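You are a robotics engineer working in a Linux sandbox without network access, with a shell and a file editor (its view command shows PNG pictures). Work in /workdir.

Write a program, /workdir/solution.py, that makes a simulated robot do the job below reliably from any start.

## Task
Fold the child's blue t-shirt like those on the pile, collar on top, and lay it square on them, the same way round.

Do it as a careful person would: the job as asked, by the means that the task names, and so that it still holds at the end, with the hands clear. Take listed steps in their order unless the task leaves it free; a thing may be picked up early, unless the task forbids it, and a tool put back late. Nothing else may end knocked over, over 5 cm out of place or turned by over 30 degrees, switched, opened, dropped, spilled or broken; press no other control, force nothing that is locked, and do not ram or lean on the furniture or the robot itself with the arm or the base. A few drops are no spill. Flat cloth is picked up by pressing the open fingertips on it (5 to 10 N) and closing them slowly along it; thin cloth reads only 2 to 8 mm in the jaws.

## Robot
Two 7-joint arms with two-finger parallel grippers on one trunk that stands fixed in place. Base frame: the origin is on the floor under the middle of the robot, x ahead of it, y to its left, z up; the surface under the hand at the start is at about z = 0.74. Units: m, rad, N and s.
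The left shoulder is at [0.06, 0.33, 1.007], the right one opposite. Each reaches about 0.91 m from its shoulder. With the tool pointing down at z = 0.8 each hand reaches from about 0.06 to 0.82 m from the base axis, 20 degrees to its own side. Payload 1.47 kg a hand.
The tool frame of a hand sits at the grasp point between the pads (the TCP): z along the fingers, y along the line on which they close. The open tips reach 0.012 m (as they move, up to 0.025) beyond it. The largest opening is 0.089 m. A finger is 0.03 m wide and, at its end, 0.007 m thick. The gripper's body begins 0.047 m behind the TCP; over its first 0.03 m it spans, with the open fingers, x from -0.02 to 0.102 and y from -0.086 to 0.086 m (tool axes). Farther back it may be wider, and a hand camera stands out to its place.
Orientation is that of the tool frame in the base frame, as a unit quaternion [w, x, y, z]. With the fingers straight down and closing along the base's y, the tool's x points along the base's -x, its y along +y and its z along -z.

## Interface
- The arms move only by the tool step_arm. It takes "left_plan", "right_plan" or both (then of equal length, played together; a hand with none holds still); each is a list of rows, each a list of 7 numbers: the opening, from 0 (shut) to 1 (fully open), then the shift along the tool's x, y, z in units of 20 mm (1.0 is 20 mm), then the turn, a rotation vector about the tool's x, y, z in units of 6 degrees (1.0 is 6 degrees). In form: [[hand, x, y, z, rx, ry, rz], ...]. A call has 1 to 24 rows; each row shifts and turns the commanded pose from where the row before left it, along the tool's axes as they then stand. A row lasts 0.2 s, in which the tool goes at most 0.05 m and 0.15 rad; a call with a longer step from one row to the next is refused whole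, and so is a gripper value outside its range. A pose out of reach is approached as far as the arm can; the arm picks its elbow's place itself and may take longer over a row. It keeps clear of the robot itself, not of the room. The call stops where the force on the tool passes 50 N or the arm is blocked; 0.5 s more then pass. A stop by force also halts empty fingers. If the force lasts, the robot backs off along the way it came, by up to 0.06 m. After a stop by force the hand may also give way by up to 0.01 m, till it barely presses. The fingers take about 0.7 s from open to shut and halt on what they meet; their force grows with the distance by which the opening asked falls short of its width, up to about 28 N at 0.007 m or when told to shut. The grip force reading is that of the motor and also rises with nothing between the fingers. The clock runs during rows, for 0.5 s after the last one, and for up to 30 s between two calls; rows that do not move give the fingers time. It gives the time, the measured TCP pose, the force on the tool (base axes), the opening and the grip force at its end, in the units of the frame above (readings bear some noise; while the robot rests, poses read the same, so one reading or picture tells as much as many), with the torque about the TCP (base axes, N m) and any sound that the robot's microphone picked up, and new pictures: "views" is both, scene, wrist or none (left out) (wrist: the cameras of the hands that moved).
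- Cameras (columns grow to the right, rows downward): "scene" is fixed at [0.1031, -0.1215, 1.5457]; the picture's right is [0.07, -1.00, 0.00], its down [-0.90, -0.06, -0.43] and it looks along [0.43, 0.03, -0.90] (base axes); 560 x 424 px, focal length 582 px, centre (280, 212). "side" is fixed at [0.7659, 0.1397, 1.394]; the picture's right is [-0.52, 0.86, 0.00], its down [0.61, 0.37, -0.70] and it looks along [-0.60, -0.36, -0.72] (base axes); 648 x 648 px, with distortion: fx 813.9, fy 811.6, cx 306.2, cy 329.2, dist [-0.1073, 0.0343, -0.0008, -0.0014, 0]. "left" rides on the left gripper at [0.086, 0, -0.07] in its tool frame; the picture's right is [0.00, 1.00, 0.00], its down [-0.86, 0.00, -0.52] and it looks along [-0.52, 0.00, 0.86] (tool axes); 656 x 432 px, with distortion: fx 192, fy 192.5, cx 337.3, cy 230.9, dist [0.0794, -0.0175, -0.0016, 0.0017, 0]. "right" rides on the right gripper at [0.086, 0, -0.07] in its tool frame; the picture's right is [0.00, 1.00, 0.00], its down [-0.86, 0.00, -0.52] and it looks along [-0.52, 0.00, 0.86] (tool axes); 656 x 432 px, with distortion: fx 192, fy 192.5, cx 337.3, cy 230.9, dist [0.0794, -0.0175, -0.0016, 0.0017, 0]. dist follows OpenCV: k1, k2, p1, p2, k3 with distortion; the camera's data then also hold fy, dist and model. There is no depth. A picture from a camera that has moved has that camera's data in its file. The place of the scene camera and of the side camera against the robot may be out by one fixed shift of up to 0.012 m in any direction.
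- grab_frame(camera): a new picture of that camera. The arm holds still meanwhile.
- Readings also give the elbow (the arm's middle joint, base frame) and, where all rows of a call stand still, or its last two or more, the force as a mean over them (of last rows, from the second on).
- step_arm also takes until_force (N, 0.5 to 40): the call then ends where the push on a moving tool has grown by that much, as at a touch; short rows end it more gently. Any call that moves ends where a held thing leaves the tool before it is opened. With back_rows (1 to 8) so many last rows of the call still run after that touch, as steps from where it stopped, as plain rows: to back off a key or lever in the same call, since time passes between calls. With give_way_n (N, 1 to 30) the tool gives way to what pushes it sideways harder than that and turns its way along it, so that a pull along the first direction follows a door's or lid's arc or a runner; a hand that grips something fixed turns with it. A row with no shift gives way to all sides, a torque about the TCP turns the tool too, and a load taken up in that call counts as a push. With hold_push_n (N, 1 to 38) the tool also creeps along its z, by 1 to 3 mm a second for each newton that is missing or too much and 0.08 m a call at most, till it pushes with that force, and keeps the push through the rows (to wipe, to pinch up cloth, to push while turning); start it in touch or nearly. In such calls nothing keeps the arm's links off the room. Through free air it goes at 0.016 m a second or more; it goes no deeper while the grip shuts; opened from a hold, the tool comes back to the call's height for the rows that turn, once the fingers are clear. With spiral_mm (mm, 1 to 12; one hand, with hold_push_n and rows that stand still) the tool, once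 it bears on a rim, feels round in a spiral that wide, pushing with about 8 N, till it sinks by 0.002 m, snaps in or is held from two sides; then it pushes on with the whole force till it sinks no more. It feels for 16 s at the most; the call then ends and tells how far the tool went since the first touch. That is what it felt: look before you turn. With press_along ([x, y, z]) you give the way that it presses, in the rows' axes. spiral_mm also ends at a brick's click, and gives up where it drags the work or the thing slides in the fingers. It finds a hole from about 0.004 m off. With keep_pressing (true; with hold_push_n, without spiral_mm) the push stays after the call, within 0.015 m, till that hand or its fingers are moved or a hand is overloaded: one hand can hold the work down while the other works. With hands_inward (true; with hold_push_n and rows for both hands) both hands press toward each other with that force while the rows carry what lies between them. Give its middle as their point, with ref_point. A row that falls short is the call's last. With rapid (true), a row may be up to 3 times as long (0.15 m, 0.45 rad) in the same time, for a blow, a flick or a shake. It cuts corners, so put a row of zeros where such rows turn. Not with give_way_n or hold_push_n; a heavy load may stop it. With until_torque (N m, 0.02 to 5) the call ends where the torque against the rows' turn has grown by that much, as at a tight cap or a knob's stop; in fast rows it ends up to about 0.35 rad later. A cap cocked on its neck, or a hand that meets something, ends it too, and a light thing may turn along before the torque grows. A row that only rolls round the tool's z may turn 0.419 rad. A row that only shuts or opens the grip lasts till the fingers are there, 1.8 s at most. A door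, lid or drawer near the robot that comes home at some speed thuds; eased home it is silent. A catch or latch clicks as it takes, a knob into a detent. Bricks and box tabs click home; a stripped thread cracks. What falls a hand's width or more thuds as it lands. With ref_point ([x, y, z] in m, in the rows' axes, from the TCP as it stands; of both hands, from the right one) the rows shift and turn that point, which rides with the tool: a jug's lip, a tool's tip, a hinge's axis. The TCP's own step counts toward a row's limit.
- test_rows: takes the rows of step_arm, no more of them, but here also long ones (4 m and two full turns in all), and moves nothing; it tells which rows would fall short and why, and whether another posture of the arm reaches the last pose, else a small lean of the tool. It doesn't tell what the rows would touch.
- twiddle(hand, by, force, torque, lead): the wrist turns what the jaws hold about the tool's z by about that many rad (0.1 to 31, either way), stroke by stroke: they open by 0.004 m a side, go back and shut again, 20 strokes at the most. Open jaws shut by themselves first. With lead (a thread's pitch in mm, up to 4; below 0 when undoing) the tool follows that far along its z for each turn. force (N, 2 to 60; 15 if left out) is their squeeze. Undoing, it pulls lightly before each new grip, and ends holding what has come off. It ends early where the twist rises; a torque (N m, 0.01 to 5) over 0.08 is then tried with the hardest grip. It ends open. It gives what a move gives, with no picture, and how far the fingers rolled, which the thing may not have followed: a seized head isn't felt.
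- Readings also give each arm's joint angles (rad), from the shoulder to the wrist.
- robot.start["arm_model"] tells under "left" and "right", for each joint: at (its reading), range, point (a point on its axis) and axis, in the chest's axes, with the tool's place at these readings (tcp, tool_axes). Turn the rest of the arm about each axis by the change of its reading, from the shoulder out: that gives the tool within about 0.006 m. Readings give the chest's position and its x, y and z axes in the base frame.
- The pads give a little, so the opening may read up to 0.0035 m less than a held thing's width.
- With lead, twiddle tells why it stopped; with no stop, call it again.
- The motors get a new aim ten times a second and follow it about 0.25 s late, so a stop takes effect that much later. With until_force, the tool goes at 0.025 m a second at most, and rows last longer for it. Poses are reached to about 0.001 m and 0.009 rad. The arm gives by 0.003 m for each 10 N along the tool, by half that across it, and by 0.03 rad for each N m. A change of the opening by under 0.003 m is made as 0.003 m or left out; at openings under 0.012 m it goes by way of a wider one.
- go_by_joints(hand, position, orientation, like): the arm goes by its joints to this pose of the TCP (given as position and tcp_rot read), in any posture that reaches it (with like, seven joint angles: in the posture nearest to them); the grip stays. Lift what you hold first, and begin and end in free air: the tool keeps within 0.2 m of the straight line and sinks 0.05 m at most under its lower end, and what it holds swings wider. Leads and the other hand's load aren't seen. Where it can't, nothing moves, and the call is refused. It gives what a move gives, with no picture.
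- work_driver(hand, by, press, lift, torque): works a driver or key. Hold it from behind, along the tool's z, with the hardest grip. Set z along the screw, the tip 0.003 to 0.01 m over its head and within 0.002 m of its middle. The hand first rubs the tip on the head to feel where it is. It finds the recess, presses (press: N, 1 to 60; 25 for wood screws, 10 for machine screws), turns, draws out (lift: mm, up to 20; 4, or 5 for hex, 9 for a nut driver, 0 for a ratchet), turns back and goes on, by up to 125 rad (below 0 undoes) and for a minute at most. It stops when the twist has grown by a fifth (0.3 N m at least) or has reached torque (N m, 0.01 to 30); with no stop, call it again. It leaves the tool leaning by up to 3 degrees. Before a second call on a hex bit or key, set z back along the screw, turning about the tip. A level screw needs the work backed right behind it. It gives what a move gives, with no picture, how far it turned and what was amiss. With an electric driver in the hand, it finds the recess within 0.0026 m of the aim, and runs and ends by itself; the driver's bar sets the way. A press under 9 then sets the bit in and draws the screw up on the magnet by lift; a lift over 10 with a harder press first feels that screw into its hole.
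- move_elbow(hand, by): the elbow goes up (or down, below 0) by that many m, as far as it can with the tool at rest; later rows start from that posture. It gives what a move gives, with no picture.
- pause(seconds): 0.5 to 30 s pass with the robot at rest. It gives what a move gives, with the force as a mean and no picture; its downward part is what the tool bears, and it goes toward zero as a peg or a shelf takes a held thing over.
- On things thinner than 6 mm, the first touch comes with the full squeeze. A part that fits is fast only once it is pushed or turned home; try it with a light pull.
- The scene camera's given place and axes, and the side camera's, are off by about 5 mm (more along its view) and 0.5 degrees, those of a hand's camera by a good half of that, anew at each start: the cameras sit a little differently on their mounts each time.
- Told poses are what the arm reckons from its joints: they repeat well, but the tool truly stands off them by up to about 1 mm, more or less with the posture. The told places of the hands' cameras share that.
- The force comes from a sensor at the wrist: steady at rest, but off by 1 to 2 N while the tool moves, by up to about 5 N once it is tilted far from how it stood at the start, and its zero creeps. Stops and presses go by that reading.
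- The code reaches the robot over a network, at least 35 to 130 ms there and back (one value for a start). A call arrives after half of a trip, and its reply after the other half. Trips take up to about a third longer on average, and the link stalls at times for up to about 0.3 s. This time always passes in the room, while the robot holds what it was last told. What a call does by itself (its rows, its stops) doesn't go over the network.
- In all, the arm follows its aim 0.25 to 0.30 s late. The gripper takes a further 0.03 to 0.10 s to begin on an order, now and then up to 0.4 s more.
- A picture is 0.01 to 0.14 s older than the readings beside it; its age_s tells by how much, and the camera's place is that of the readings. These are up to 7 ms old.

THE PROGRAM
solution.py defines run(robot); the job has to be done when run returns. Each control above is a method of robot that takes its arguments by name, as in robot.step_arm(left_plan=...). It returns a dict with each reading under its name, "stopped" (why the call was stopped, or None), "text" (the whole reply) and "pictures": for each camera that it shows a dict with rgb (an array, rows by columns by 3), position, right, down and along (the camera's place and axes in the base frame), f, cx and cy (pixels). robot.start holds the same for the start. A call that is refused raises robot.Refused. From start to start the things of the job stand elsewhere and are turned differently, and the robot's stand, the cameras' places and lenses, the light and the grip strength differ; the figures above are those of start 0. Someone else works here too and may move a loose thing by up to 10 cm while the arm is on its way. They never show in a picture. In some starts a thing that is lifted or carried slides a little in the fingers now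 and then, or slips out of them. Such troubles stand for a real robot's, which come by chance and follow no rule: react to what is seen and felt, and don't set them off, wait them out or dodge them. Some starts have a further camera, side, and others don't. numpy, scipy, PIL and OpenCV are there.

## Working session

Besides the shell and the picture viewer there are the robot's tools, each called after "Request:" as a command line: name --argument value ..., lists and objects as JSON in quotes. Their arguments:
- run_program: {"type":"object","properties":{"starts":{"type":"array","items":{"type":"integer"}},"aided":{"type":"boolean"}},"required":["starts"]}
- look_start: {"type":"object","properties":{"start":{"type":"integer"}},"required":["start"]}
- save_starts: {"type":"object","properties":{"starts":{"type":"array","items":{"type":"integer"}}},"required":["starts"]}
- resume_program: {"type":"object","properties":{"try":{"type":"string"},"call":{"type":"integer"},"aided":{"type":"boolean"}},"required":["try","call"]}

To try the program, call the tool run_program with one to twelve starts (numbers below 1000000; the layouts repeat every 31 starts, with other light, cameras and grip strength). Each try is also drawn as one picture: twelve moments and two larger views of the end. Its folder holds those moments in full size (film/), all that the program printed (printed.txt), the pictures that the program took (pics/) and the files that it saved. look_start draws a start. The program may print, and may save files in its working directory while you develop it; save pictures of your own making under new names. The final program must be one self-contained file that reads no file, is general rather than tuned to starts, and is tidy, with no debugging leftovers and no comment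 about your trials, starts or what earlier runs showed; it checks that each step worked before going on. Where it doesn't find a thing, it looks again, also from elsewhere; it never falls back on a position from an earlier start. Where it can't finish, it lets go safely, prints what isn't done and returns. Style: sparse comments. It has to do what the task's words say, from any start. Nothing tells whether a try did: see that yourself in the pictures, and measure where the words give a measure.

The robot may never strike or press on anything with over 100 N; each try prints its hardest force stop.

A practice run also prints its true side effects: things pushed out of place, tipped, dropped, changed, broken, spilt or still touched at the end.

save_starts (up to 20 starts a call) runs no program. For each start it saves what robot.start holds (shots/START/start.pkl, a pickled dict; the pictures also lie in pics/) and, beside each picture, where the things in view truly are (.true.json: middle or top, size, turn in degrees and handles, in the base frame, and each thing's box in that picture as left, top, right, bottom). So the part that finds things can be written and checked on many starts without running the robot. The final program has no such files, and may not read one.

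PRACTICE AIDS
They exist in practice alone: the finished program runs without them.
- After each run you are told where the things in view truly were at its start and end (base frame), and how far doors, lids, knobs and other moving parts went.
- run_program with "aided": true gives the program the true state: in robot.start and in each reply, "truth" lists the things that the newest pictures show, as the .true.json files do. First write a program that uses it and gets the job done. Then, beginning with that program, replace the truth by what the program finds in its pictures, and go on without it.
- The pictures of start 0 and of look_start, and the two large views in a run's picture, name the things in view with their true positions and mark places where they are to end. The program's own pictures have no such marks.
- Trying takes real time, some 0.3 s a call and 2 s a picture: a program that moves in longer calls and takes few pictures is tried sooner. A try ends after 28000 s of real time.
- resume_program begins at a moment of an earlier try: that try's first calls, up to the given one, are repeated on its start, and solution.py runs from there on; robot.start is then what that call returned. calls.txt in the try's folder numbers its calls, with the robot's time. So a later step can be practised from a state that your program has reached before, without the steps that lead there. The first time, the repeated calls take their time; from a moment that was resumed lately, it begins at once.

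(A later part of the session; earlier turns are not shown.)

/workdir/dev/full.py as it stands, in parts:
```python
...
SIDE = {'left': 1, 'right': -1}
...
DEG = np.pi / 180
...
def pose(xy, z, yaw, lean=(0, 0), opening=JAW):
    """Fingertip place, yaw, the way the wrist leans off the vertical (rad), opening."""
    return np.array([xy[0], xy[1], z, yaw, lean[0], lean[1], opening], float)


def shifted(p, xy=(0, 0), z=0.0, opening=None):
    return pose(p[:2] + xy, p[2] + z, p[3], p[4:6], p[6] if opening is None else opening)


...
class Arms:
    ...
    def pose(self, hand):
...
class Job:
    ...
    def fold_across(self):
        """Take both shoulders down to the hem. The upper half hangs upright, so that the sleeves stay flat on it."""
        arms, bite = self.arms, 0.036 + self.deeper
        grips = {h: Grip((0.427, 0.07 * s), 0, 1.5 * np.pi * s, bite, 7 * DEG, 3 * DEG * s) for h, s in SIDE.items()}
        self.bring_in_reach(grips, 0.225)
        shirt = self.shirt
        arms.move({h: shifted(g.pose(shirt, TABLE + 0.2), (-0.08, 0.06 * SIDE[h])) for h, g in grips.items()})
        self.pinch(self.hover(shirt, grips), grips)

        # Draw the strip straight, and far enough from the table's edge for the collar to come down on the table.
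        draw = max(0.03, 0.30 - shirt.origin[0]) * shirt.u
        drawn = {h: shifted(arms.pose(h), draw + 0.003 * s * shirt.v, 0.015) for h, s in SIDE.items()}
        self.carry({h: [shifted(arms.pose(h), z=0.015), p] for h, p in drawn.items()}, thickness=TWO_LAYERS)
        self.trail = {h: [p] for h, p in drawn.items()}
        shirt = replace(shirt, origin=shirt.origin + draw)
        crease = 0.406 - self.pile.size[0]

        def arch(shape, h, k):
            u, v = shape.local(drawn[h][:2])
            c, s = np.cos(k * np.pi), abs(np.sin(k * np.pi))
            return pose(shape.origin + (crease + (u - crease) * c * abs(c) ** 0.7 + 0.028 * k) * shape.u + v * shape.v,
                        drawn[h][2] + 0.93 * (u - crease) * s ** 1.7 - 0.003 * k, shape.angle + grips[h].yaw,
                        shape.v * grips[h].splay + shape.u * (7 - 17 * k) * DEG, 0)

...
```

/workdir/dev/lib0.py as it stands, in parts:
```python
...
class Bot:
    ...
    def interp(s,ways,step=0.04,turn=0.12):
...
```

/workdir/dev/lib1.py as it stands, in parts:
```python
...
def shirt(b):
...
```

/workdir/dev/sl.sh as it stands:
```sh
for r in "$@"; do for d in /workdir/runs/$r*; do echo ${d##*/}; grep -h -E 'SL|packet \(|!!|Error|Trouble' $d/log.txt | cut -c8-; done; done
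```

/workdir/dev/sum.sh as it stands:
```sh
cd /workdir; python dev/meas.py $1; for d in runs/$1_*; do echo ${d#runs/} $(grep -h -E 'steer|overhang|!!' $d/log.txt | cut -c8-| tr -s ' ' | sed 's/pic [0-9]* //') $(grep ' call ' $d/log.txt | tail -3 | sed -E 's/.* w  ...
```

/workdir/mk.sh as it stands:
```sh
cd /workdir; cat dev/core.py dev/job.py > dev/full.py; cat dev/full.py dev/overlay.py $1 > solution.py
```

Request:
resume_program --try "056_start79" --call 67 --aided true

```text
start 79: the program ran to its end; ended at 120 s after 12 calls; force stops 0; side effects: none; picture: runs/063_start79/film.png
truly, at the start (base frame, m): small blue t-shirt middle [0.491, 0.096, 0.742], its own corners (two of the hem, then the upper outer ends) [[0.286, -0.102, 0.742], [0.238, 0.227, 0.742], [0.568, 0.362, 0.743], [0.641, -0.137, 0.743]], the middle of its top edge [0.692, 0.125, 0.742], 100% lying open; folded blue t-shirt middle [0.414, -0.394, 0.771], turned -89.0 degrees; folded blue t-shirt middle [0.424, -0.39, 0.75], turned -91.0 degrees
truly, at the end (base frame, m): small blue t-shirt middle [0.385, 0.0, 0.753], its own corners (two of the hem, then the upper outer ends) [[0.288, -0.029, 0.755], [0.29, 0.033, 0.754], [0.356, -0.054, 0.754], [0.372, 0.053, 0.754]], the middle of its top edge [0.273, -0.001, 0.749], 26% lying open
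```

Request:
resume_program --try "052_start100" --call 59 --aided true

```text
start 100: the program ran to its end; ended at 101 s after 12 calls; force stops 0; side effects: none; picture: runs/064_start100/film.png
truly, at the start (base frame, m): small blue t-shirt middle [0.478, 0.073, 0.742], its own corners (two of the hem, then the upper outer ends) [[0.223, -0.054, 0.742], [0.276, 0.274, 0.742], [0.632, 0.304, 0.743], [0.551, -0.194, 0.743]], the middle of its top edge [0.678, 0.041, 0.742], 100% lying open; folded blue t-shirt middle [0.376, -0.437, 0.771], turned -110.0 degrees; folded blue t-shirt middle [0.385, -0.434, 0.75], turned -113.0 degrees
truly, at the end (base frame, m): small blue t-shirt middle [0.385, 0.095, 0.751], its own corners (two of the hem, then the upper outer ends) [[0.293, 0.065, 0.749], [0.305, 0.147, 0.75], [0.334, 0.092, 0.748], [0.372, 0.139, 0.759]], the middle of its top edge [0.27, 0.117, 0.742], 31% lying open; wash basket middle [0.62, 0.56, 0.782], turned -90.0 degrees
```

Request:
resume_program --try "057_start91" --call 67 --aided true

```text
start 91: the program ran to its end; ended at 112 s after 12 calls; force stops 0; side effects: none; picture: runs/065_start91/film.png
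truly, at the start (base frame, m): small blue t-shirt middle [0.544, 0.075, 0.742], its own corners (two of the hem, then the upper outer ends) [[0.325, -0.108, 0.742], [0.301, 0.224, 0.742], [0.64, 0.335, 0.743], [0.677, -0.169, 0.743]], the middle of its top edge [0.746, 0.089, 0.742], 100% lying open; folded blue t-shirt middle [0.455, -0.367, 0.771], turned -87.0 degrees; folded blue t-shirt middle [0.466, -0.361, 0.75], turned -90.0 degrees
truly, at the end (base frame, m): small blue t-shirt middle [0.389, 0.001, 0.751], its own corners (two of the hem, then the upper outer ends) [[0.296, -0.036, 0.753], [0.302, 0.038, 0.749], [0.353, -0.041, 0.757], [0.367, 0.052, 0.754]], the middle of its top edge [0.274, -0.013, 0.743], 29% lying open; folded blue t-shirt middle [0.455, -0.367, 0.771], turned -87.0 degrees; wash basket middle [0.67, 0.56, 0.782], turned -90.0 degrees; folded blue t-shirt middle [0.466, -0.361, 0.75], turned -90.0 degrees
```

```bash
cd /workdir; sh dev/sl.sh 062 063 064 065
```

```text
062_start77
  SL 7 hand [202, 66, 207] L [177, -52, 148] R [194, 44, 143] neck [212, -10, 206] top 0.96 w 0.0039 0.0056
  SL 14 hand [12, 66, 17] L [60, -48, 10] R [68, 45, 15] neck [19, -10, 26] top 0.772 w 0.0039 0.0059
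  packet (0.380 0.006) 181.7 size 0.216 0.182 h 0.755
  SL end hand [122, 295, 261] L [60, -48, 11] R [69, 45, 17] neck [-21, -12, 6] top 0.772 w 0.0888 0.0888
063_start79
  SL 7 hand [202, 65, 209] L [175, -54, 147] R [184, 53, 140] neck [207, 0, 211] top 0.962 w 0.0041 0.0041
  SL 14 hand [10, 64, 17] L [58, -53, 12] R [73, 53, 13] neck [14, -2, 24] top 0.779 w 0.0043 0.0043
  packet (0.380 0.005) 178.3 size 0.223 0.185 h 0.755
  SL end hand [125, 299, 262] L [55, -54, 14] R [73, 53, 14] neck [-27, 0, 9] top 0.779 w 0.0883 0.0888
064_start100
  SL 7 hand [201, 69, 203] L [179, -31, 149] R [185, 36, 142] neck [208, -4, 207] top 0.965 w 0.0049 0.0036
  SL 14 hand [17, 70, 16] L [36, -14, 7] R [66, 40, 17] neck [17, -2, 20] top 0.772 w 0.0049 0.0036
  packet (0.375 0.099) 170.2 size 0.220 0.204 h 0.755
  SL end hand [87, 205, 260] L [38, -14, 8] R [67, 39, 19] neck [-30, 0, 2] top 0.772 w 0.0887 0.0887
065_start91
  SL 7 hand [201, 65, 205] L [183, -42, 150] R [188, 51, 145] neck [210, -9, 209] top 0.964 w 0.0044 0.004
  SL 14 hand [14, 65, 17] L [52, -40, 16] R [66, 53, 13] neck [17, -10, 24] top 0.772 w 0.0044 0.004
  packet (0.378 0.005) 181.0 size 0.217 0.187 h 0.755
  SL end hand [121, 300, 261] L [53, -40, 17] R [67, 53, 14] neck [-26, -11, 3] top 0.77 w 0.0887 0.0887
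```

```bash
cd /workdir; cp dev/job.py dev/job_v4.py; cp dev/core.py dev/core_v4.py; python - <<'E'
s=open('dev/job.py').read()
s=s.replace("""drawn = {h: shifted(arms.pose(h), draw + 0.003 * s * shirt.v, 0.015) for h, s in SIDE.items()}""","""drawn = {h: shifted(arms.pose(h), draw, 0.015) for h in SIDE}""")
s=s.replace("""            c, s = np.cos(k * np.pi), abs(np.sin(k * np.pi))
""","""            c, s = np.cos(k * np.pi), abs(np.sin(k * np.pi))
            lean = np.interp(k, (0, 0.35, 0.7, 1), (7, 25, 22, -10)) * DEG
""")
s=s.replace("shape.v * grips[h].splay + shape.u * (7 - 17 * k) * DEG, 0)","shape.v * grips[h].splay + shape.u * lean, 0)")
s=s.replace("The upper half hangs upright, so that the sleeves stay flat on it.","The upper half hangs from wrists that lean back, so that the sleeves stay on it.")
open('dev/job.py','w').write(s)
E
sh mk.sh; cat dev/mock.py | head -30; timeout 500 python dev/mock.py dev/full.py 2>&1 | tail -15
```

```text
# kinematic mock: checks python errors, reach, hand clearance on all layouts
import sys,json,pickle,importlib.util,numpy as np
from scipy.spatial.transform import Rotation as Rot
spec=importlib.util.spec_from_file_location('sol',sys.argv[1]); S=importlib.util.module_from_spec(spec); sys.modules['sol']=S; spec.loader.exec_module(S)
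L=json.load(open('/workdir/dev/layouts.json'))
class R:
    class Refused(Exception): pass
    def __init__(s,n):
        s.start=pickle.load(open(f'/workdir/shots/{n}/start.pkl','rb')); s.r=dict(s.start); s.t=0; s.calls=0; s.gap=(9,''); s.j7=0; s.lean={}
        s.yaw={h:0.0 for h in S.SIDE}; s.tag=''; s.st={}
    def step_arm(s,**kw):
        r=dict(s.r); n=0; s.calls+=1
        n=max(len(kw.get(h+'_plan',[])) for h in S.SIDE); assert 1<=n<=24
        for i in range(n):
            for h in S.SIDE:
                if h+'_plan' not in kw: continue
                row=np.array(kw[h+'_plan'][i]); assert 0<=row[0]<=1 and np.linalg.norm(row[1:4])<=2.5 and np.linalg.norm(row[4:])*6*S.DEG<=0.15,(s.tag,row)
                w,x,y,z=r[h+'_tcp_rot']; A=Rot.from_quat([x,y,z,w]); p=np.array(r[h+'_position'])+A.apply(row[1:4]*0.02); A=A*Rot.from_rotvec(row[4:]*6*S.DEG)
                x,y,z,w=A.as_quat(); r[h+'_tcp_rot']=[w,x,y,z]; r[h+'_position']=p; r[h+'_grip_width']=max(row[0]*0.0888,0.003)
                M=A.as_matrix(); yw=np.arctan2(-M[0,1],M[1,1]); s.yaw[h]+=S.wrap(yw-s.yaw[h]); o=p-[0.06,0.33*S.SIDE[h],0]
                j=-np.pi+S.SIDE[h]*(s.yaw[h]-np.arctan2(o[1],o[0])); r[h+'_joint angles']=[0]*6+[j]
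                if s.calls>2: s.j7=max(s.j7,abs(j))
                if p[2]<0.86: s.lean[s.tag]=max(s.lean.get(s.tag,0),round(np.degrees(np.arccos(min(1,-M[2,2])))))
                r[h+'_force']=[0,0,kw.get('hold_push_n',0)]
            s.arms.reading=r; b=list(s.arms.spheres()); k=len(b)//2; c=np.array([q[0] for q in b]); q=np.array([q[1] for q in b])
            g=(np.linalg.norm(c[:k,None]-c[None,k:],axis=2)-q[:k,None]-q[None,k:]).min()
            if g<0.0 and len(sys.argv)==3: print(s.tag,s.calls,i,[np.round(r[h+"_position"],2).tolist() for h in S.SIDE],[round(s.yaw[h],1) for h in S.SIDE],round(g,3))
            s.st[s.tag]=min(s.st.get(s.tag,999),round(g*1000))
        s.t+=n*0.2+0.5; r['stopped']=None; s.r=r; return r
    def go_by_joints(s,**k): return s.r
16 t114 j7 2.8 lean fold_sr:6 fold_sl:6 fold_a:14 slideP:0 draw_o:27 gap fold_a:22 :24 slideP:39 
17 t126 j7 2.5 lean fold_sr:9 fold_sl:6 slide:0 find_s:0 fold_a:13 slideP:0 draw_o:23 gap fold_a:31 :31 
18 t127 j7 2.5 lean fold_sr:6 fold_sl:6 slide:0 find_s:0 fold_a:13 slideP:0 draw_o:23 gap fold_a:31 :31 
19 t128 j7 2.7 lean fold_sr:6 fold_sl:6 slide:0 find_s:0 fold_a:13 slideP:0 draw_o:23 gap fold_a:31 :31 
20 t113 j7 2.5 lean fold_sr:6 fold_sl:6 fold_a:13 slideP:0 draw_o:25 gap fold_a:31 :31 
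21 t125 j7 2.8 lean fold_sr:7 slide:0 find_s:0 fold_sl:6 fold_a:13 slideP:0 draw_o:23 gap fold_a:31 :31 
22 t124 j7 2.5 lean fold_sr:12 fold_sl:6 slide:0 find_s:0 fold_a:13 slideP:0 draw_o:30 gap fold_a:31 :31 
23 t124 j7 2.5 lean fold_sr:6 fold_sl:6 slide:0 find_s:0 fold_a:13 slideP:0 draw_o:23 gap fold_a:31 :31 
24 t125 j7 2.5 lean fold_sr:6 fold_sl:6 slide:0 find_s:0 fold_a:13 slideP:0 draw_o:30 gap fold_a:31 :31 
25 t130 j7 2.5 lean fold_sr:6 fold_sl:15 slide:0 find_s:0 fold_a:13 slideP:0 draw_o:27 gap fold_a:31 :31 
26 t125 j7 2.5 lean fold_sr:24 fold_sl:6 slide:0 find_s:0 fold_a:13 slideP:0 draw_o:23 gap fold_a:31 :31 
27 t127 j7 2.5 lean fold_sr:17 fold_sl:6 slide:0 find_s:0 fold_a:13 slideP:3 draw_o:28 gap fold_a:31 :31 
28 t115 j7 2.6 lean fold_sr:6 fold_sl:6 fold_a:16 slideP:0 draw_o:25 gap fold_a:26 :29 
29 t125 j7 2.5 lean fold_sr:15 fold_sl:6 slide:0 find_s:0 fold_a:13 slideP:0 draw_o:25 gap fold_a:31 :31 
30 t128 j7 2.5 lean fold_sr:6 fold_sl:6 slide:0 find_s:0 fold_a:13 slideP:0 draw_o:25 gap fold_a:31 :31 
```

Request:
run_program --starts '[115,108,131,112,113,114,116,117,118,119,120,121]' --aided true

```text
start 115: the program ran to its end; ended at 173 s after 107 calls; force stops 0; side effects: none; picture: runs/066_start115/film.png
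truly, at the start (base frame, m): small blue t-shirt middle [0.511, 0.091, 0.742], its own corners (two of the hem, then the upper outer ends) [[0.299, -0.1, 0.742], [0.263, 0.231, 0.742], [0.598, 0.354, 0.743], [0.653, -0.148, 0.743]], the middle of its top edge [0.713, 0.113, 0.742], 100% lying open; folded blue t-shirt middle [0.463, -0.385, 0.771], turned -60.0 degrees; folded blue t-shirt middle [0.469, -0.38, 0.75], turned -62.0 degrees
truly, at the end (base frame, m): small blue t-shirt middle [0.469, -0.386, 0.794], its own corners (two of the hem, then the upper outer ends) [[0.521, -0.307, 0.79], [0.559, -0.376, 0.791], [0.494, -0.335, 0.79], [0.51, -0.408, 0.805]], the middle of its top edge [0.567, -0.33, 0.777], 28% lying open; folded blue t-shirt middle [0.463, -0.385, 0.771], turned -60.0 degrees; folded blue t-shirt middle [0.469, -0.38, 0.75], turned -62.0 degrees

start 108: the program ran to its end; ended at 248 s after 145 calls; force stops 0; side effects: none; picture: runs/066_start108/film.png
truly, at the start (base frame, m): small blue t-shirt middle [0.503, 0.084, 0.742], its own corners (two of the hem, then the upper outer ends) [[0.285, -0.099, 0.742], [0.259, 0.233, 0.742], [0.598, 0.345, 0.743], [0.637, -0.158, 0.743]], the middle of its top edge [0.705, 0.1, 0.742], 100% lying open; folded blue t-shirt middle [0.454, -0.351, 0.771], turned -100.0 degrees; folded blue t-shirt middle [0.464, -0.354, 0.75], turned -102.0 degrees
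truly, at the end (base frame, m): small blue t-shirt middle [0.721, -0.387, 0.752], its own corners (two of the hem, then the upper outer ends) [[0.816, -0.37, 0.754], [0.803, -0.435, 0.749], [0.77, -0.35, 0.755], [0.735, -0.436, 0.754]], the middle of its top edge [0.833, -0.403, 0.742], 28% lying open; folded blue t-shirt middle [0.454, -0.351, 0.771], turned -100.0 degrees; folded blue t-shirt middle [0.464, -0.354, 0.75], turned -102.0 degrees
Looking again: a shirt is not where it was
Looking again: a shirt is not where it was
Looking again: a shirt is not where it was
Looking again: a shirt is not where it was
Looking again: a shirt is not where it was
Looking again: a shirt is not where it was
Looking again: a shirt is not where it was
Not done: laying it square on the pile

start 131: the program ran to its end; ended at 163 s after 96 calls; force stops 0; side effects: none; picture: runs/066_start131/film.png
truly, at the start (base frame, m): small blue t-shirt middle [0.478, 0.073, 0.742], its own corners (two of the hem, then the upper outer ends) [[0.223, -0.054, 0.742], [0.276, 0.274, 0.742], [0.632, 0.304, 0.743], [0.551, -0.194, 0.743]], the middle of its top edge [0.678, 0.041, 0.742], 100% lying open; folded blue t-shirt middle [0.376, -0.437, 0.771], turned -110.0 degrees; folded blue t-shirt middle [0.385, -0.434, 0.75], turned -113.0 degrees
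truly, at the end (base frame, m): small blue t-shirt middle [0.367, -0.435, 0.793], its own corners (two of the hem, then the upper outer ends) [[0.456, -0.428, 0.789], [0.428, -0.495, 0.79], [0.421, -0.406, 0.795], [0.376, -0.491, 0.795]], the middle of its top edge [0.478, -0.474, 0.783], 29% lying open; folded blue t-shirt middle [0.376, -0.437, 0.771], turned -110.0 degrees; folded blue t-shirt middle [0.385, -0.434, 0.75], turned -113.0 degrees; wash basket middle [0.62, 0.56, 0.782], turned -90.0 degrees

start 112: the program ran to its end; ended at 183 s after 110 calls; force stops 0; side effects: none; picture: runs/066_start112/film.png
truly, at the start (base frame, m): small blue t-shirt middle [0.507, 0.056, 0.742], its own corners (two of the hem, then the upper outer ends) [[0.249, -0.065, 0.742], [0.31, 0.262, 0.742], [0.666, 0.283, 0.743], [0.574, -0.213, 0.743]], the middle of its top edge [0.706, 0.019, 0.742], 100% lying open; folded blue t-shirt middle [0.42, -0.441, 0.771], turned -100.0 degrees; folded blue t-shirt middle [0.43, -0.443, 0.75], turned -103.0 degrees
truly, at the end (base frame, m): small blue t-shirt middle [0.419, -0.439, 0.793], its own corners (two of the hem, then the upper outer ends) [[0.515, -0.413, 0.791], [0.502, -0.492, 0.791], [0.467, -0.403, 0.791], [0.432, -0.491, 0.799]], the middle of its top edge [0.529, -0.458, 0.783], 27% lying open; folded blue t-shirt middle [0.42, -0.441, 0.771], turned -100.0 degrees; folded blue t-shirt middle [0.43, -0.443, 0.75], turned -103.0 degrees; wash basket middle [0.62, 0.56, 0.782], turned -90.0 degrees

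start 113: the program ran to its end; ended at 154 s after 97 calls; force stops 0; side effects: none; picture: runs/066_start113/film.png
truly, at the start (base frame, m): small blue t-shirt middle [0.458, 0.01, 0.742], its own corners (two of the hem, then the upper outer ends) [[0.227, -0.157, 0.742], [0.226, 0.176, 0.742], [0.572, 0.263, 0.743], [0.574, -0.242, 0.743]], the middle of its top edge [0.661, 0.011, 0.742], 100% lying open; folded blue t-shirt middle [0.444, -0.388, 0.771], turned -82.0 degrees; folded blue t-shirt middle [0.456, -0.378, 0.75], turned -85.0 degrees; wash basket middle [0.62, 0.56, 0.782], turned -90.0 degrees
truly, at the end (base frame, m): small blue t-shirt middle [0.434, -0.39, 0.792], its own corners (two of the hem, then the upper outer ends) [[0.511, -0.339, 0.79], [0.514, -0.419, 0.79], [0.468, -0.343, 0.791], [0.471, -0.437, 0.795]], the middle of its top edge [0.556, -0.377, 0.783], 29% lying open; folded blue t-shirt middle [0.444, -0.388, 0.771], turned -82.0 degrees; folded blue t-shirt middle [0.456, -0.378, 0.75], turned -85.0 degrees; wash basket middle [0.62, 0.56, 0.782], turned -90.0 degrees

start 114: the program ran to its end; ended at 175 s after 107 calls; force stops 0; side effects: none; picture: runs/066_start114/film.png
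truly, at the start (base frame, m): small blue t-shirt middle [0.488, 0.096, 0.742], its own corners (two of the hem, then the upper outer ends) [[0.228, -0.022, 0.742], [0.293, 0.305, 0.742], [0.65, 0.321, 0.743], [0.551, -0.174, 0.743]], the middle of its top edge [0.687, 0.056, 0.742], 100% lying open; folded blue t-shirt middle [0.394, -0.364, 0.771], turned -71.0 degrees; folded blue t-shirt middle [0.403, -0.354, 0.75], turned -74.0 degrees
truly, at the end (base frame, m): small blue t-shirt middle [0.386, -0.364, 0.793], its own corners (two of the hem, then the upper outer ends) [[0.46, -0.293, 0.791], [0.483, -0.363, 0.791], [0.41, -0.309, 0.797], [0.427, -0.408, 0.795]], the middle of its top edge [0.49, -0.32, 0.783], 28% lying open; folded blue t-shirt middle [0.394, -0.364, 0.771], turned -71.0 degrees; folded blue t-shirt middle [0.403, -0.354, 0.75], turned -74.0 degrees

start 116: the program ran to its end; ended at 171 s after 108 calls; force stops 0; side effects: none; picture: runs/066_start116/film.png
truly, at the start (base frame, m): small blue t-shirt middle [0.514, 0.027, 0.742], its own corners (two of the hem, then the upper outer ends) [[0.281, -0.138, 0.742], [0.284, 0.195, 0.742], [0.63, 0.279, 0.743], [0.627, -0.226, 0.743]], the middle of its top edge [0.717, 0.026, 0.742], 100% lying open; folded blue t-shirt middle [0.382, -0.387, 0.771], turned -71.0 degrees; folded blue t-shirt middle [0.39, -0.378, 0.75], turned -73.0 degrees
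truly, at the end (base frame, m): small blue t-shirt middle [0.378, -0.387, 0.793], its own corners (two of the hem, then the upper outer ends) [[0.436, -0.319, 0.79], [0.463, -0.391, 0.79], [0.409, -0.335, 0.792], [0.425, -0.417, 0.795]], the middle of its top edge [0.487, -0.339, 0.783], 29% lying open; folded blue t-shirt middle [0.382, -0.387, 0.771], turned -71.0 degrees; folded blue t-shirt middle [0.39, -0.378, 0.75], turned -73.0 degrees; wash basket middle [0.62, 0.56, 0.782], turned -90.0 degrees

start 117: the program ran to its end; ended at 172 s after 107 calls; force stops 0; side effects: none; picture: runs/066_start117/film.png
truly, at the start (base frame, m): small blue t-shirt middle [0.476, 0.043, 0.742], its own corners (two of the hem, then the upper outer ends) [[0.269, -0.153, 0.742], [0.224, 0.177, 0.742], [0.556, 0.308, 0.743], [0.623, -0.192, 0.743]], the middle of its top edge [0.677, 0.07, 0.742], 100% lying open; folded blue t-shirt middle [0.405, -0.435, 0.771], turned -61.0 degrees; folded blue t-shirt middle [0.411, -0.431, 0.75], turned -64.0 degrees; wash basket middle [0.62, 0.56, 0.782], turned -90.0 degrees
truly, at the end (base frame, m): small blue t-shirt middle [0.406, -0.436, 0.793], its own corners (two of the hem, then the upper outer ends) [[0.47, -0.358, 0.791], [0.497, -0.419, 0.791], [0.42, -0.381, 0.791], [0.454, -0.473, 0.795]], the middle of its top edge [0.504, -0.382, 0.782], 27% lying open; folded blue t-shirt middle [0.405, -0.435, 0.771], turned -61.0 degrees; folded blue t-shirt middle [0.411, -0.431, 0.75], turned -64.0 degrees

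start 118: the program ran to its end; ended at 170 s after 104 calls; force stops 0; side effects: none; picture: runs/066_start118/film.png
truly, at the start (base frame, m): small blue t-shirt middle [0.532, -0.091, 0.742], its own corners (two of the hem, then the upper outer ends) [[0.303, -0.261, 0.742], [0.298, 0.072, 0.742], [0.643, 0.163, 0.743], [0.651, -0.341, 0.743]], the middle of its top edge [0.735, -0.088, 0.742], 100% lying open; folded blue t-shirt middle [0.385, -0.538, 0.771], turned -97.0 degrees; folded blue t-shirt middle [0.395, -0.542, 0.75], turned -99.0 degrees
truly, at the end (base frame, m): small blue t-shirt middle [0.378, -0.535, 0.793], its own corners (two of the hem, then the upper outer ends) [[0.469, -0.509, 0.791], [0.458, -0.582, 0.79], [0.421, -0.495, 0.796], [0.395, -0.588, 0.795]], the middle of its top edge [0.495, -0.545, 0.783], 28% lying open; folded blue t-shirt middle [0.385, -0.538, 0.771], turned -97.0 degrees; folded blue t-shirt middle [0.395, -0.542, 0.75], turned -99.0 degrees

start 119: the program ran to its end; ended at 164 s after 106 calls; force stops 0; side effects: none; picture: runs/066_start119/film.png
truly, at the start (base frame, m): small blue t-shirt middle [0.537, 0.142, 0.742], its own corners (two of the hem, then the upper outer ends) [[0.324, -0.048, 0.742], [0.29, 0.284, 0.742], [0.625, 0.405, 0.743], [0.677, -0.097, 0.743]], the middle of its top edge [0.739, 0.163, 0.742], 100% lying open; folded blue t-shirt middle [0.381, -0.264, 0.771], turned -85.0 degrees; folded blue t-shirt middle [0.393, -0.257, 0.75], turned -88.0 degrees
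truly, at the end (base frame, m): small blue t-shirt middle [0.384, -0.267, 0.794], its own corners (two of the hem, then the upper outer ends) [[0.469, -0.23, 0.794], [0.472, -0.297, 0.791], [0.426, -0.221, 0.795], [0.421, -0.313, 0.799]], the middle of its top edge [0.495, -0.262, 0.782], 27% lying open; folded blue t-shirt middle [0.381, -0.264, 0.771], turned -85.0 degrees; folded blue t-shirt middle [0.393, -0.257, 0.75], turned -88.0 degrees

start 120: the program ran to its end; ended at 175 s after 107 calls; force stops 0; side effects: none; picture: runs/066_start120/film.png
truly, at the start (base frame, m): small blue t-shirt middle [0.478, 0.157, 0.742], its own corners (two of the hem, then the upper outer ends) [[0.275, -0.043, 0.742], [0.223, 0.286, 0.742], [0.552, 0.424, 0.743], [0.631, -0.074, 0.743]], the middle of its top edge [0.678, 0.189, 0.742], 100% lying open; folded blue t-shirt middle [0.459, -0.285, 0.771], turned -104.0 degrees; folded blue t-shirt middle [0.468, -0.285, 0.75], turned -107.0 degrees; wash basket middle [0.62, 0.66, 0.782], turned -90.0 degrees
truly, at the end (base frame, m): small blue t-shirt middle [0.465, -0.29, 0.794], its own corners (two of the hem, then the upper outer ends) [[0.563, -0.275, 0.791], [0.536, -0.353, 0.79], [0.524, -0.26, 0.791], [0.479, -0.345, 0.8]], the middle of its top edge [0.572, -0.324, 0.777], 27% lying open; folded blue t-shirt middle [0.459, -0.285, 0.771], turned -104.0 degrees; folded blue t-shirt middle [0.468, -0.285, 0.75], turned -107.0 degrees

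start 121: the program ran to its end; ended at 162 s after 97 calls; force stops 0; side effects: none; picture: runs/066_start121/film.png
truly, at the start (base frame, m): small blue t-shirt middle [0.459, 0.065, 0.742], its own corners (two of the hem, then the upper outer ends) [[0.229, -0.104, 0.742], [0.226, 0.229, 0.742], [0.571, 0.319, 0.743], [0.576, -0.186, 0.743]], the middle of its top edge [0.662, 0.067, 0.742], 100% lying open; folded blue t-shirt middle [0.399, -0.439, 0.771], turned -79.0 degrees; folded blue t-shirt middle [0.41, -0.427, 0.75], turned -82.0 degrees
truly, at the end (base frame, m): small blue t-shirt middle [0.404, -0.436, 0.794], its own corners (two of the hem, then the upper outer ends) [[0.474, -0.386, 0.79], [0.488, -0.448, 0.79], [0.445, -0.393, 0.796], [0.448, -0.469, 0.795]], the middle of its top edge [0.514, -0.412, 0.777], 27% lying open; folded blue t-shirt middle [0.398, -0.439, 0.771], turned -79.0 degrees; folded blue t-shirt middle [0.41, -0.427, 0.75], turned -82.0 degrees; wash basket middle [0.62, 0.56, 0.782], turned -90.0 degrees
```

```bash
cd /workdir; sh dev/sum.sh 066; cd dev; python e19.py 066; grep -A1 -h 'call.* 0.9[0-9]*\] F' ../runs/066*/log.txt | grep fit | cut -c1-140
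```

```text
108   strip hem 181 sh [-90, 89] own [-32, 28] top 25 | pack W 189 L 213 over 26 neckv  -6 top 33 |
112   strip hem 186 sh [-91, 91] own [-40, 30] top 24 | pack W 195 L 211 over 26 neckv  -4 top 32 | end -103,-83 -101, 95  101,-92   93,100 neck 110,  2 top 38
113   strip hem 188 sh [-89, 92] own [-38, 40] top 29 | pack W 197 L 220 over 44 neckv  10 top 30 | end -112,-89 -112, 93  101,-90  107, 81 neck 112, -5 top 34
114   strip hem 183 sh [-82, 92] own [-32, 29] top 21 | pack W 190 L 214 over 28 neckv  -6 top 34 | end -105,-82 -109, 92   98,-86   85,104 neck 105, 10 top 36
115   strip hem 186 sh [-92, 91] own [-33, 30] top 23 | pack W 190 L 217 over 39 neckv  -2 top 35 | end  -96,-87  -99, 80  111,-95  109, 83 neck 118, -4 top 38
116   strip hem 186 sh [-91, 99] own [-31, 33] top 21 | pack W 189 L 223 over 44 neckv   0 top 33 | end -100,-86 -114, 86  109,-88   96, 99 neck 115, 11 top 35
117   strip hem 184 sh [-82, 98] own [-32, 29] top 21 | pack W 189 L 214 over 27 neckv  -3 top 37 | end  -99,-81  -98, 91  102,-94   98, 95 neck 112, -2 top 35
118   strip hem 190 sh [-87, 92] own [-32, 40] top 23 | pack W 196 L 217 over 32 neckv  -4 top 30 | end -106,-90 -109, 87  103,-83  101, 94 neck 110,  6 top 35
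119   strip hem 187 sh [-91, 91] own [-31, 31] top 24 | pack W 189 L 220 over 34 neckv   1 top 34 | end -101,-83  -97, 87  104,-98  109, 82 neck 114, -8 top 39
120   strip hem 182 sh [-92, 91] own [-38, 29] top 21 | pack W 195 L 214 over 33 neckv  -5 top 36 | end -101,-76  -85, 90  106,-101  112, 79 neck 119,-11 top 41
121   strip hem 171 sh [-90, 100] own [-33, 25] top 35 | pack W 189 L 216 over 40 neckv   8 top 32 | end  -90,-80 -101, 87  111,-95  112, 94 neck 119,  4 top 39
131   strip hem 185 sh [-89, 92] own [-32, 30] top 27 | pack W 188 L 219 over 40 neckv   5 top 35 | end -104,-91 -113, 91  102,-88  103, 85 neck 109,  0 top 33
066_start108 887>899>899> maxmis 0.0
Looking again: a shirt is not where it was
Looking again: a shirt is not where it was
Looking again: a shirt is not where it was
Looking again: a shirt is not where it was
Looking again: a shirt is not where it was
Looking again: a shirt is not where it was
Looking again: a shirt is not where it was
Not done: laying it square on the pile
066_start112 steer -2.5 before 0 true neck [221.0, 3.0] overhang 0.007 0.008 084>072>072> maxmis 0.001
066_start113 steer -3.3 before 2 true neck [223.0, -4.0] overhang 0.007 0.008 089>070>070> maxmis 0.004
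066_start114 steer -4.6 before 9 true neck [217.0, 3.0] overhang 0.005 0.009 079>068>068> maxmis 0.001
066_start115 steer -2.8 before -0 true neck [233.0, -2.0] overhang 0.013 0.013 081>064>064> maxmis 0.001
066_start116 steer 7.2 before 1 true neck [226.0, -12.0] overhang 0.013 0.009 080>072>072> maxmis 0.0
066_start117 steer 0.6 before 3 true neck [219.0, 1.0] overhang 0.009 0.010 084>076>076> maxmis 0.001
066_start118 steer 0.1 before 3 true neck [225.0, -3.0] overhang 0.009 0.004 081>075>075> maxmis 0.0
066_start119 steer 3.8 before -0 true neck [231.0, -9.0] overhang 0.012 0.013 072>036>036> maxmis 0.0
066_start120 steer -6.5 before -2 true neck [229.0, 4.0] overhang 0.017 0.014 068>056>056> maxmis 0.0
066_start121 steer -3.7 before -2 true neck [229.0, -0.0] overhang 0.013 0.008 042>034>034> maxmis 0.0
066_start131 steer -1.6 before 3 true neck [221.0, -2.0] overhang 0.005 0.008 083>076>072> maxmis 0.0
066_start108 strip L [339, -54] R [337, 40] top 0.763  packet L [33, -48] R [16, 45] top 0.773 W 189
066_start112 strip L [344, -48] R [336, 47] top 0.763  packet L [33, -42] R [13, 49] top 0.772 W 187
066_start113 strip L [340, -38] R [338, 42] top 0.769  packet L [26, -41] R [17, 50] top 0.770 W 196
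066_start114 strip L [346, -52] R [334, 48] top 0.761  packet L [30, -45] R [8, 50] top 0.774 W 188
066_start115 strip L [344, -49] R [337, 48] top 0.761  packet L [38, -27] R [12, 41] top 0.775 W 191
066_start116 strip L [342, -45] R [336, 39] top 0.761  packet L [36, -35] R [20, 44] top 0.773 W 193
066_start117 strip L [343, -48] R [331, 51] top 0.761  packet L [30, -39] R [16, 52] top 0.777 W 187
066_start118 strip L [340, -54] R [335, 42] top 0.763  packet L [21, -49] R [2, 45] top 0.770 W 190
066_start119 strip L [345, -51] R [341, 47] top 0.760  packet L [35, -41] R [21, 47] top 0.774 W 185
066_start120 strip L [347, -52] R [336, 42] top 0.761  packet L [36, -42] R [20, 52] top 0.776 W 191
066_start121 strip L [340, -42] R [335, 32] top 0.775  packet L [41, -32] R [28, 39] top 0.772 W 191
066_start131 strip L [338, -44] R [333, 36] top 0.767  packet L [28, -47] R [15, 44] top 0.775 W 186
 105.2    fit 21 pics [28, 29] (0.295 -0.007) 1.7 size 0.440 0.189 h 0.742 mis [0.123, 0.015, 0.0] 
 107.9    fit 21 pics [28, 29] (0.305 -0.001) -0.4 size 0.440 0.189 h 0.742 mis [0.104, 0.004, 0.0] 
  84.9    fit 20 pics [24, 25] (0.295 0.016) 0.1 size 0.440 0.194 h 0.742 mis [0.076, 0.004, 0.0] 
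 104.7    fit 21 pics [28, 29] (0.308 0.001) 0.1 size 0.440 0.191 h 0.742 mis [0.081, 0.009, 0.0] 
 101.4    fit 21 pics [28, 29] (0.296 0.002) -0.8 size 0.440 0.191 h 0.742 mis [0.086, 0.004, 0.0] 
  99.1    fit 21 pics [28, 29] (0.292 0.003) -1.3 size 0.440 0.192 h 0.742 mis [0.096, 0.0, 0.0] 
 103.0    fit 21 pics [28, 29] (0.299 -0.006) 1.2 size 0.440 0.188 h 0.742 mis [0.096, 0.013, 0.0] 
  99.9    fit 21 pics [28, 29] (0.297 -0.006) 0.9 size 0.440 0.191 h 0.742 mis [0.086, 0.004, 0.0] 
  97.7    fit 21 pics [28, 29] (0.296 -0.006) -0.1 size 0.440 0.189 h 0.742 mis [0.06, 0.005, 0.0] 
 105.8    fit 21 pics [28, 29] (0.293 -0.001) 0.0 size 0.440 0.191 h 0.742 mis [0.104, 0.008, 0.0] 
  89.9    fit 20 pics [24, 25] (0.293 0.066) 0.7 size 0.440 0.184 h 0.742 mis [0.105, 0.01, 0.0] 
  90.2    fit 20 pics [24, 25] (0.293 0.103) -7.9 size 0.440 0.184 h 0.742 mis [0.1, 0.007, 0.0] 
```

View /workdir/out/m.png

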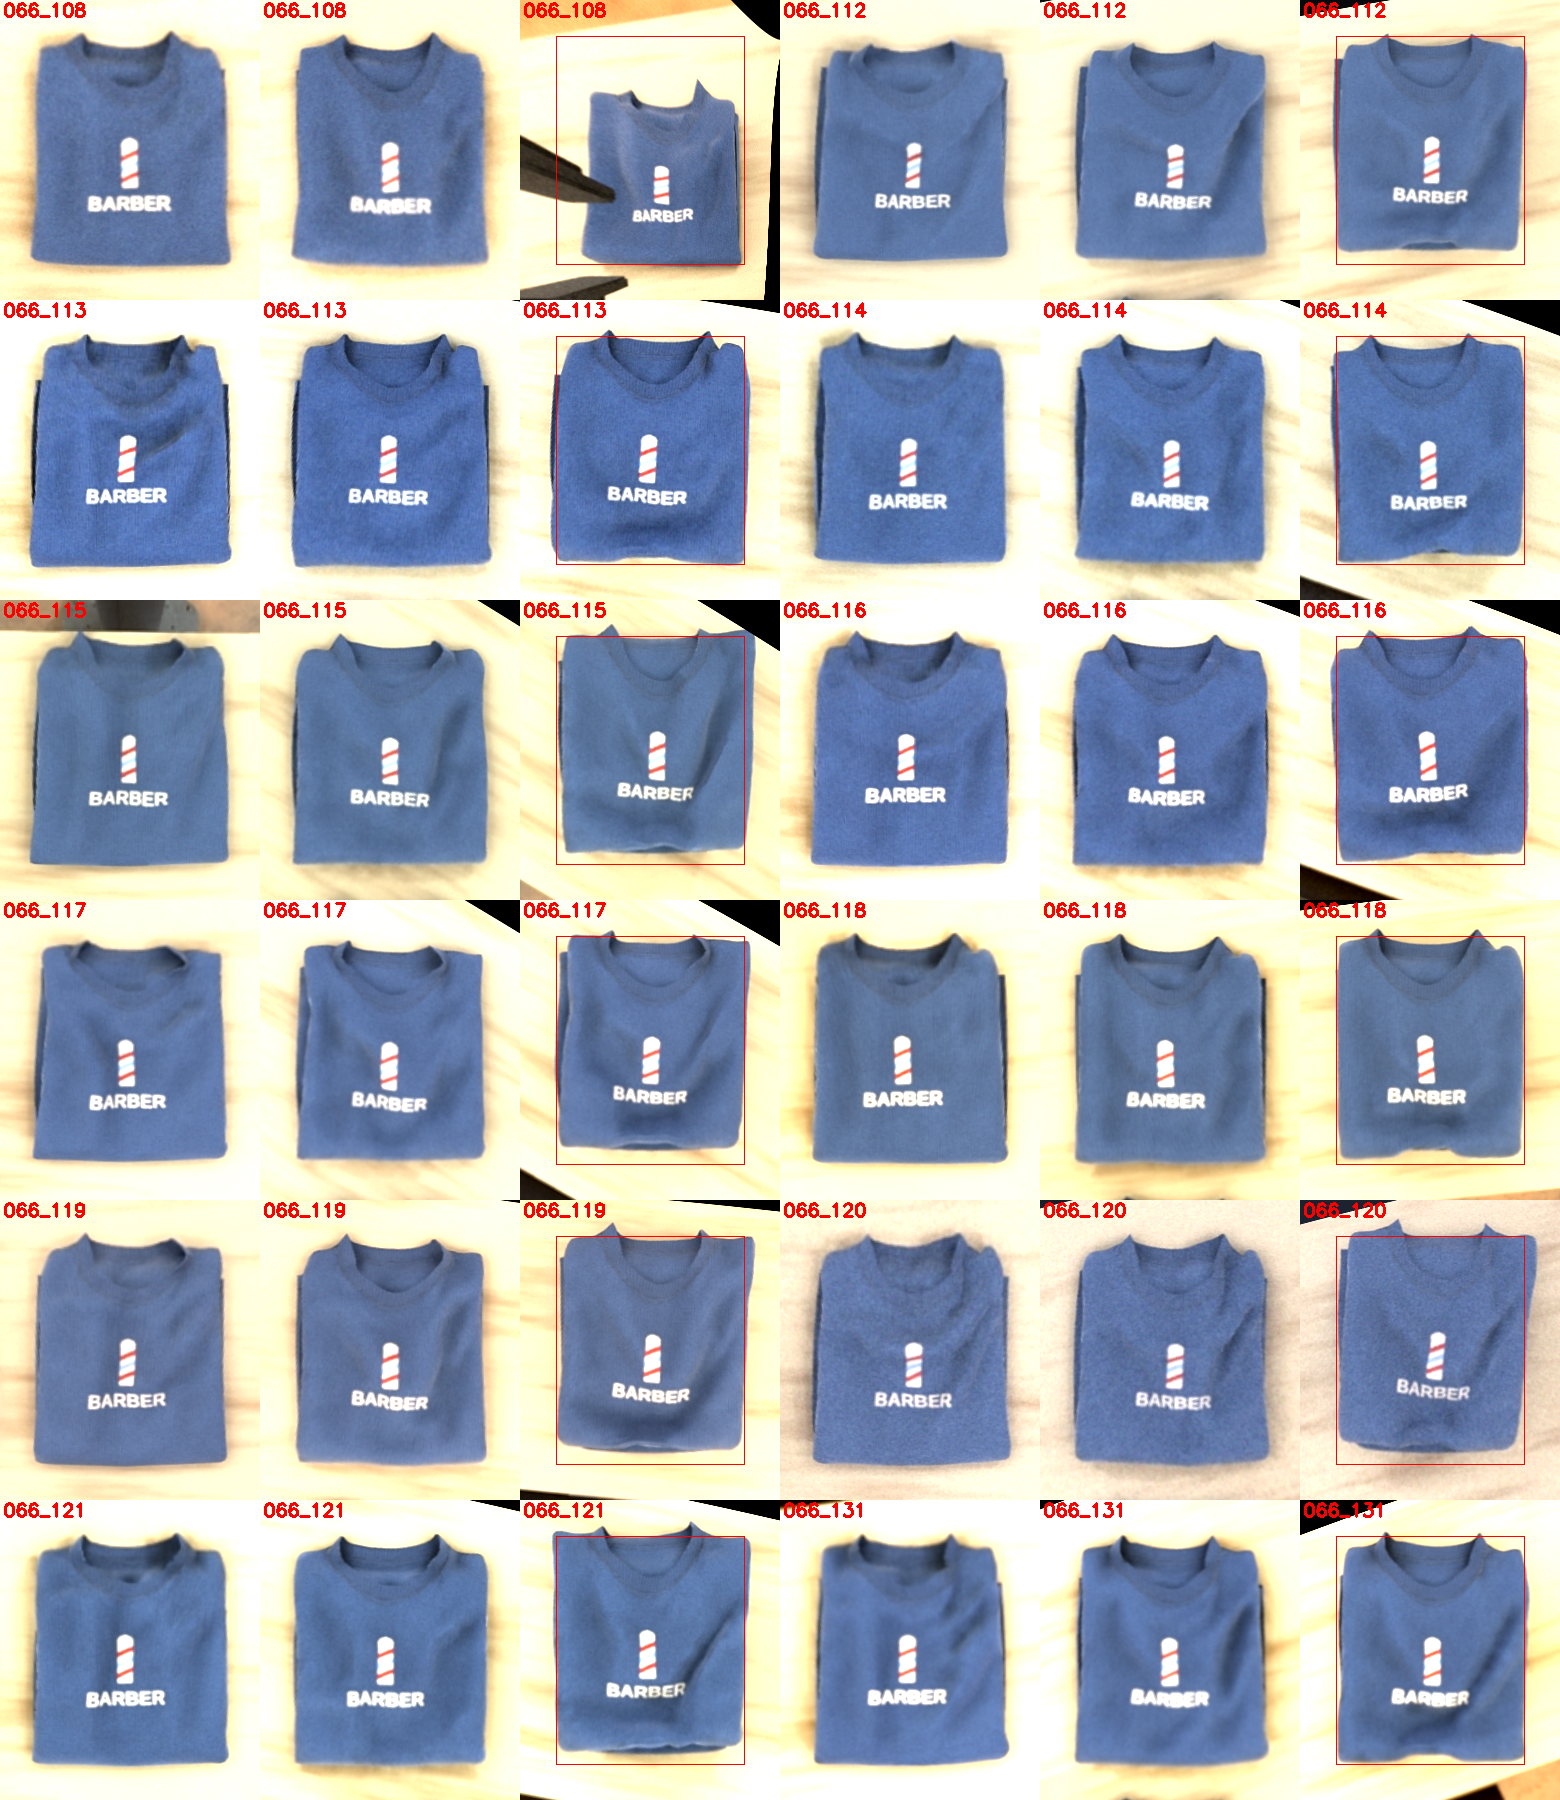

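```bash
cd /workdir; grep -v ' T own' runs/066_start108/log.txt | sed -n '/set_behind/,$p' | head -32 | cut -c1-200; grep -h inplace runs/05[267]_*/log.txt runs/066*/log.txt | grep '0.218\|0.21[0-9] 0.18[0-9] h 0.7[67]' | sed -E 's/.* h (0.[0-9]+) /\1 /' | sort -k2 | tail -14
```

```text
 125.1 > set_behind_pile
 125.1 > slide
 132.4    inplace pic 32 (0.377 -0.003) 180.1 size 0.226 0.189 h 0.755 [0.0, 0.26, 0.27, 0.32, 0.27]
 135.8       call 82 r tip [0.404, -0.002, 0.74] F [0.1, 0.0, 1.2] w 0.0887 j3 -0.6 
 137.2       call 83 r tip [0.404, -0.002, 0.736] F [-0.8, 0.0, 4.7] w 0.0887 j3 -0.6 
 142.7       call 84 r tip [0.609, -0.087, 0.735] F [-1.7, 1.0, 7.0] w 0.0899 j3 -0.9 
 147.2       call 85 r tip [0.701, -0.39, 0.735] F [1.2, 0.7, 6.9] w 0.0899 j3 -0.8 
 152.1    fit 24 pics [33] (0.457 -0.348) -9.3 size 0.218 0.180 h 0.777 mis [0.084, 0.007, 0.0] 
 152.1   pile (0.457 -0.348) -9.3 size 0.218 0.180 h 0.777
 155.2    fit 25 pics [34] (0.735 -0.386) -9.5 size 0.224 0.186 h 0.755 mis [0.075, 0.002, 0.0] 
 155.2   packet (0.735 -0.386) -9.5 size 0.224 0.186 h 0.755
 155.2 > set_behind_pile
 159.4    fit 26 pics [35] (0.736 -0.395) -9.5 size 0.224 0.186 h 0.755 mis [0.14, 0.089, 0.056] NO MATCH
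 159.4 > let_go
 166.8    fit 27 pics [36] (0.457 -0.347) -9.3 size 0.218 0.180 h 0.777 mis [0.083, 0.007, 0.0] 
 166.8   pile (0.457 -0.347) -9.3 size 0.218 0.180 h 0.777
 169.4    fit 28 pics [37] (0.734 -0.386) -9.4 size 0.224 0.186 h 0.755 mis [0.07, 0.003, 0.0] 
 169.4   packet (0.734 -0.386) -9.4 size 0.224 0.186 h 0.755
 169.4 > set_behind_pile
 173.6    fit 29 pics [38] (0.736 -0.395) -9.4 size 0.224 0.186 h 0.755 mis [0.137, 0.091, 0.068] NO MATCH
 173.6 > let_go
 179.9    fit 30 pics [39] (0.457 -0.348) -9.3 size 0.218 0.180 h 0.777 mis [0.083, 0.007, 0.0] 
 179.9   pile (0.457 -0.348) -9.3 size 0.218 0.180 h 0.777
 183.3    fit 31 pics [40] (0.735 -0.386) -9.3 size 0.224 0.186 h 0.755 mis [0.079, 0.003, 0.0] 
 183.3   packet (0.735 -0.386) -9.3 size 0.224 0.186 h 0.755
 183.3 > set_behind_pile
 187.6    fit 32 pics [41] (0.736 -0.395) -9.3 size 0.224 0.186 h 0.755 mis [0.137, 0.09, 0.068] NO MATCH
 187.6 > let_go
 194.9    fit 33 pics [42] (0.457 -0.347) -9.3 size 0.218 0.180 h 0.777 mis [0.083, 0.007, 0.0] 
 194.9   pile (0.457 -0.347) -9.3 size 0.218 0.180 h 0.777
 198.4    fit 34 pics [43] (0.734 -0.386) -9.4 size 0.224 0.186 h 0.755 mis [0.076, 0.003, 0.0] 
 198.4   packet (0.734 -0.386) -9.4 size 0.224 0.186 h 0.755
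0.765 [0.0, 0.29, 0.26, 0.42, 0.31]
0.771 [0.0, 0.29, 0.29, 0.33, 0.35]
0.774 [0.0, 0.29, 0.31, 0.31, 0.28]
0.765 [0.0, 0.3, 0.26, 0.3, 0.35]
0.768 [0.0, 0.3, 0.26, 0.38, 0.34]
0.768 [0.0, 0.31, 0.26, 0.29, 0.34]
0.768 [0.0, 0.31, 0.28, 0.35, 0.3]
0.771 [0.0, 0.31, 0.29, 0.29, 0.4]
0.765 [0.0, 0.32, 0.28, 0.33, 0.37]
0.765 [0.0, 0.34, 0.26, 0.3, 0.35]
0.765 [0.0, 0.36, 0.27, 0.29, 0.33]
0.768 [0.0, 0.36, 0.28, 0.27, 0.34]
0.768 [0.0, 0.37, 0.26, 0.33, 0.31]
0.771 [0.0, 0.38, 0.29, 0.23, 0.43]
```

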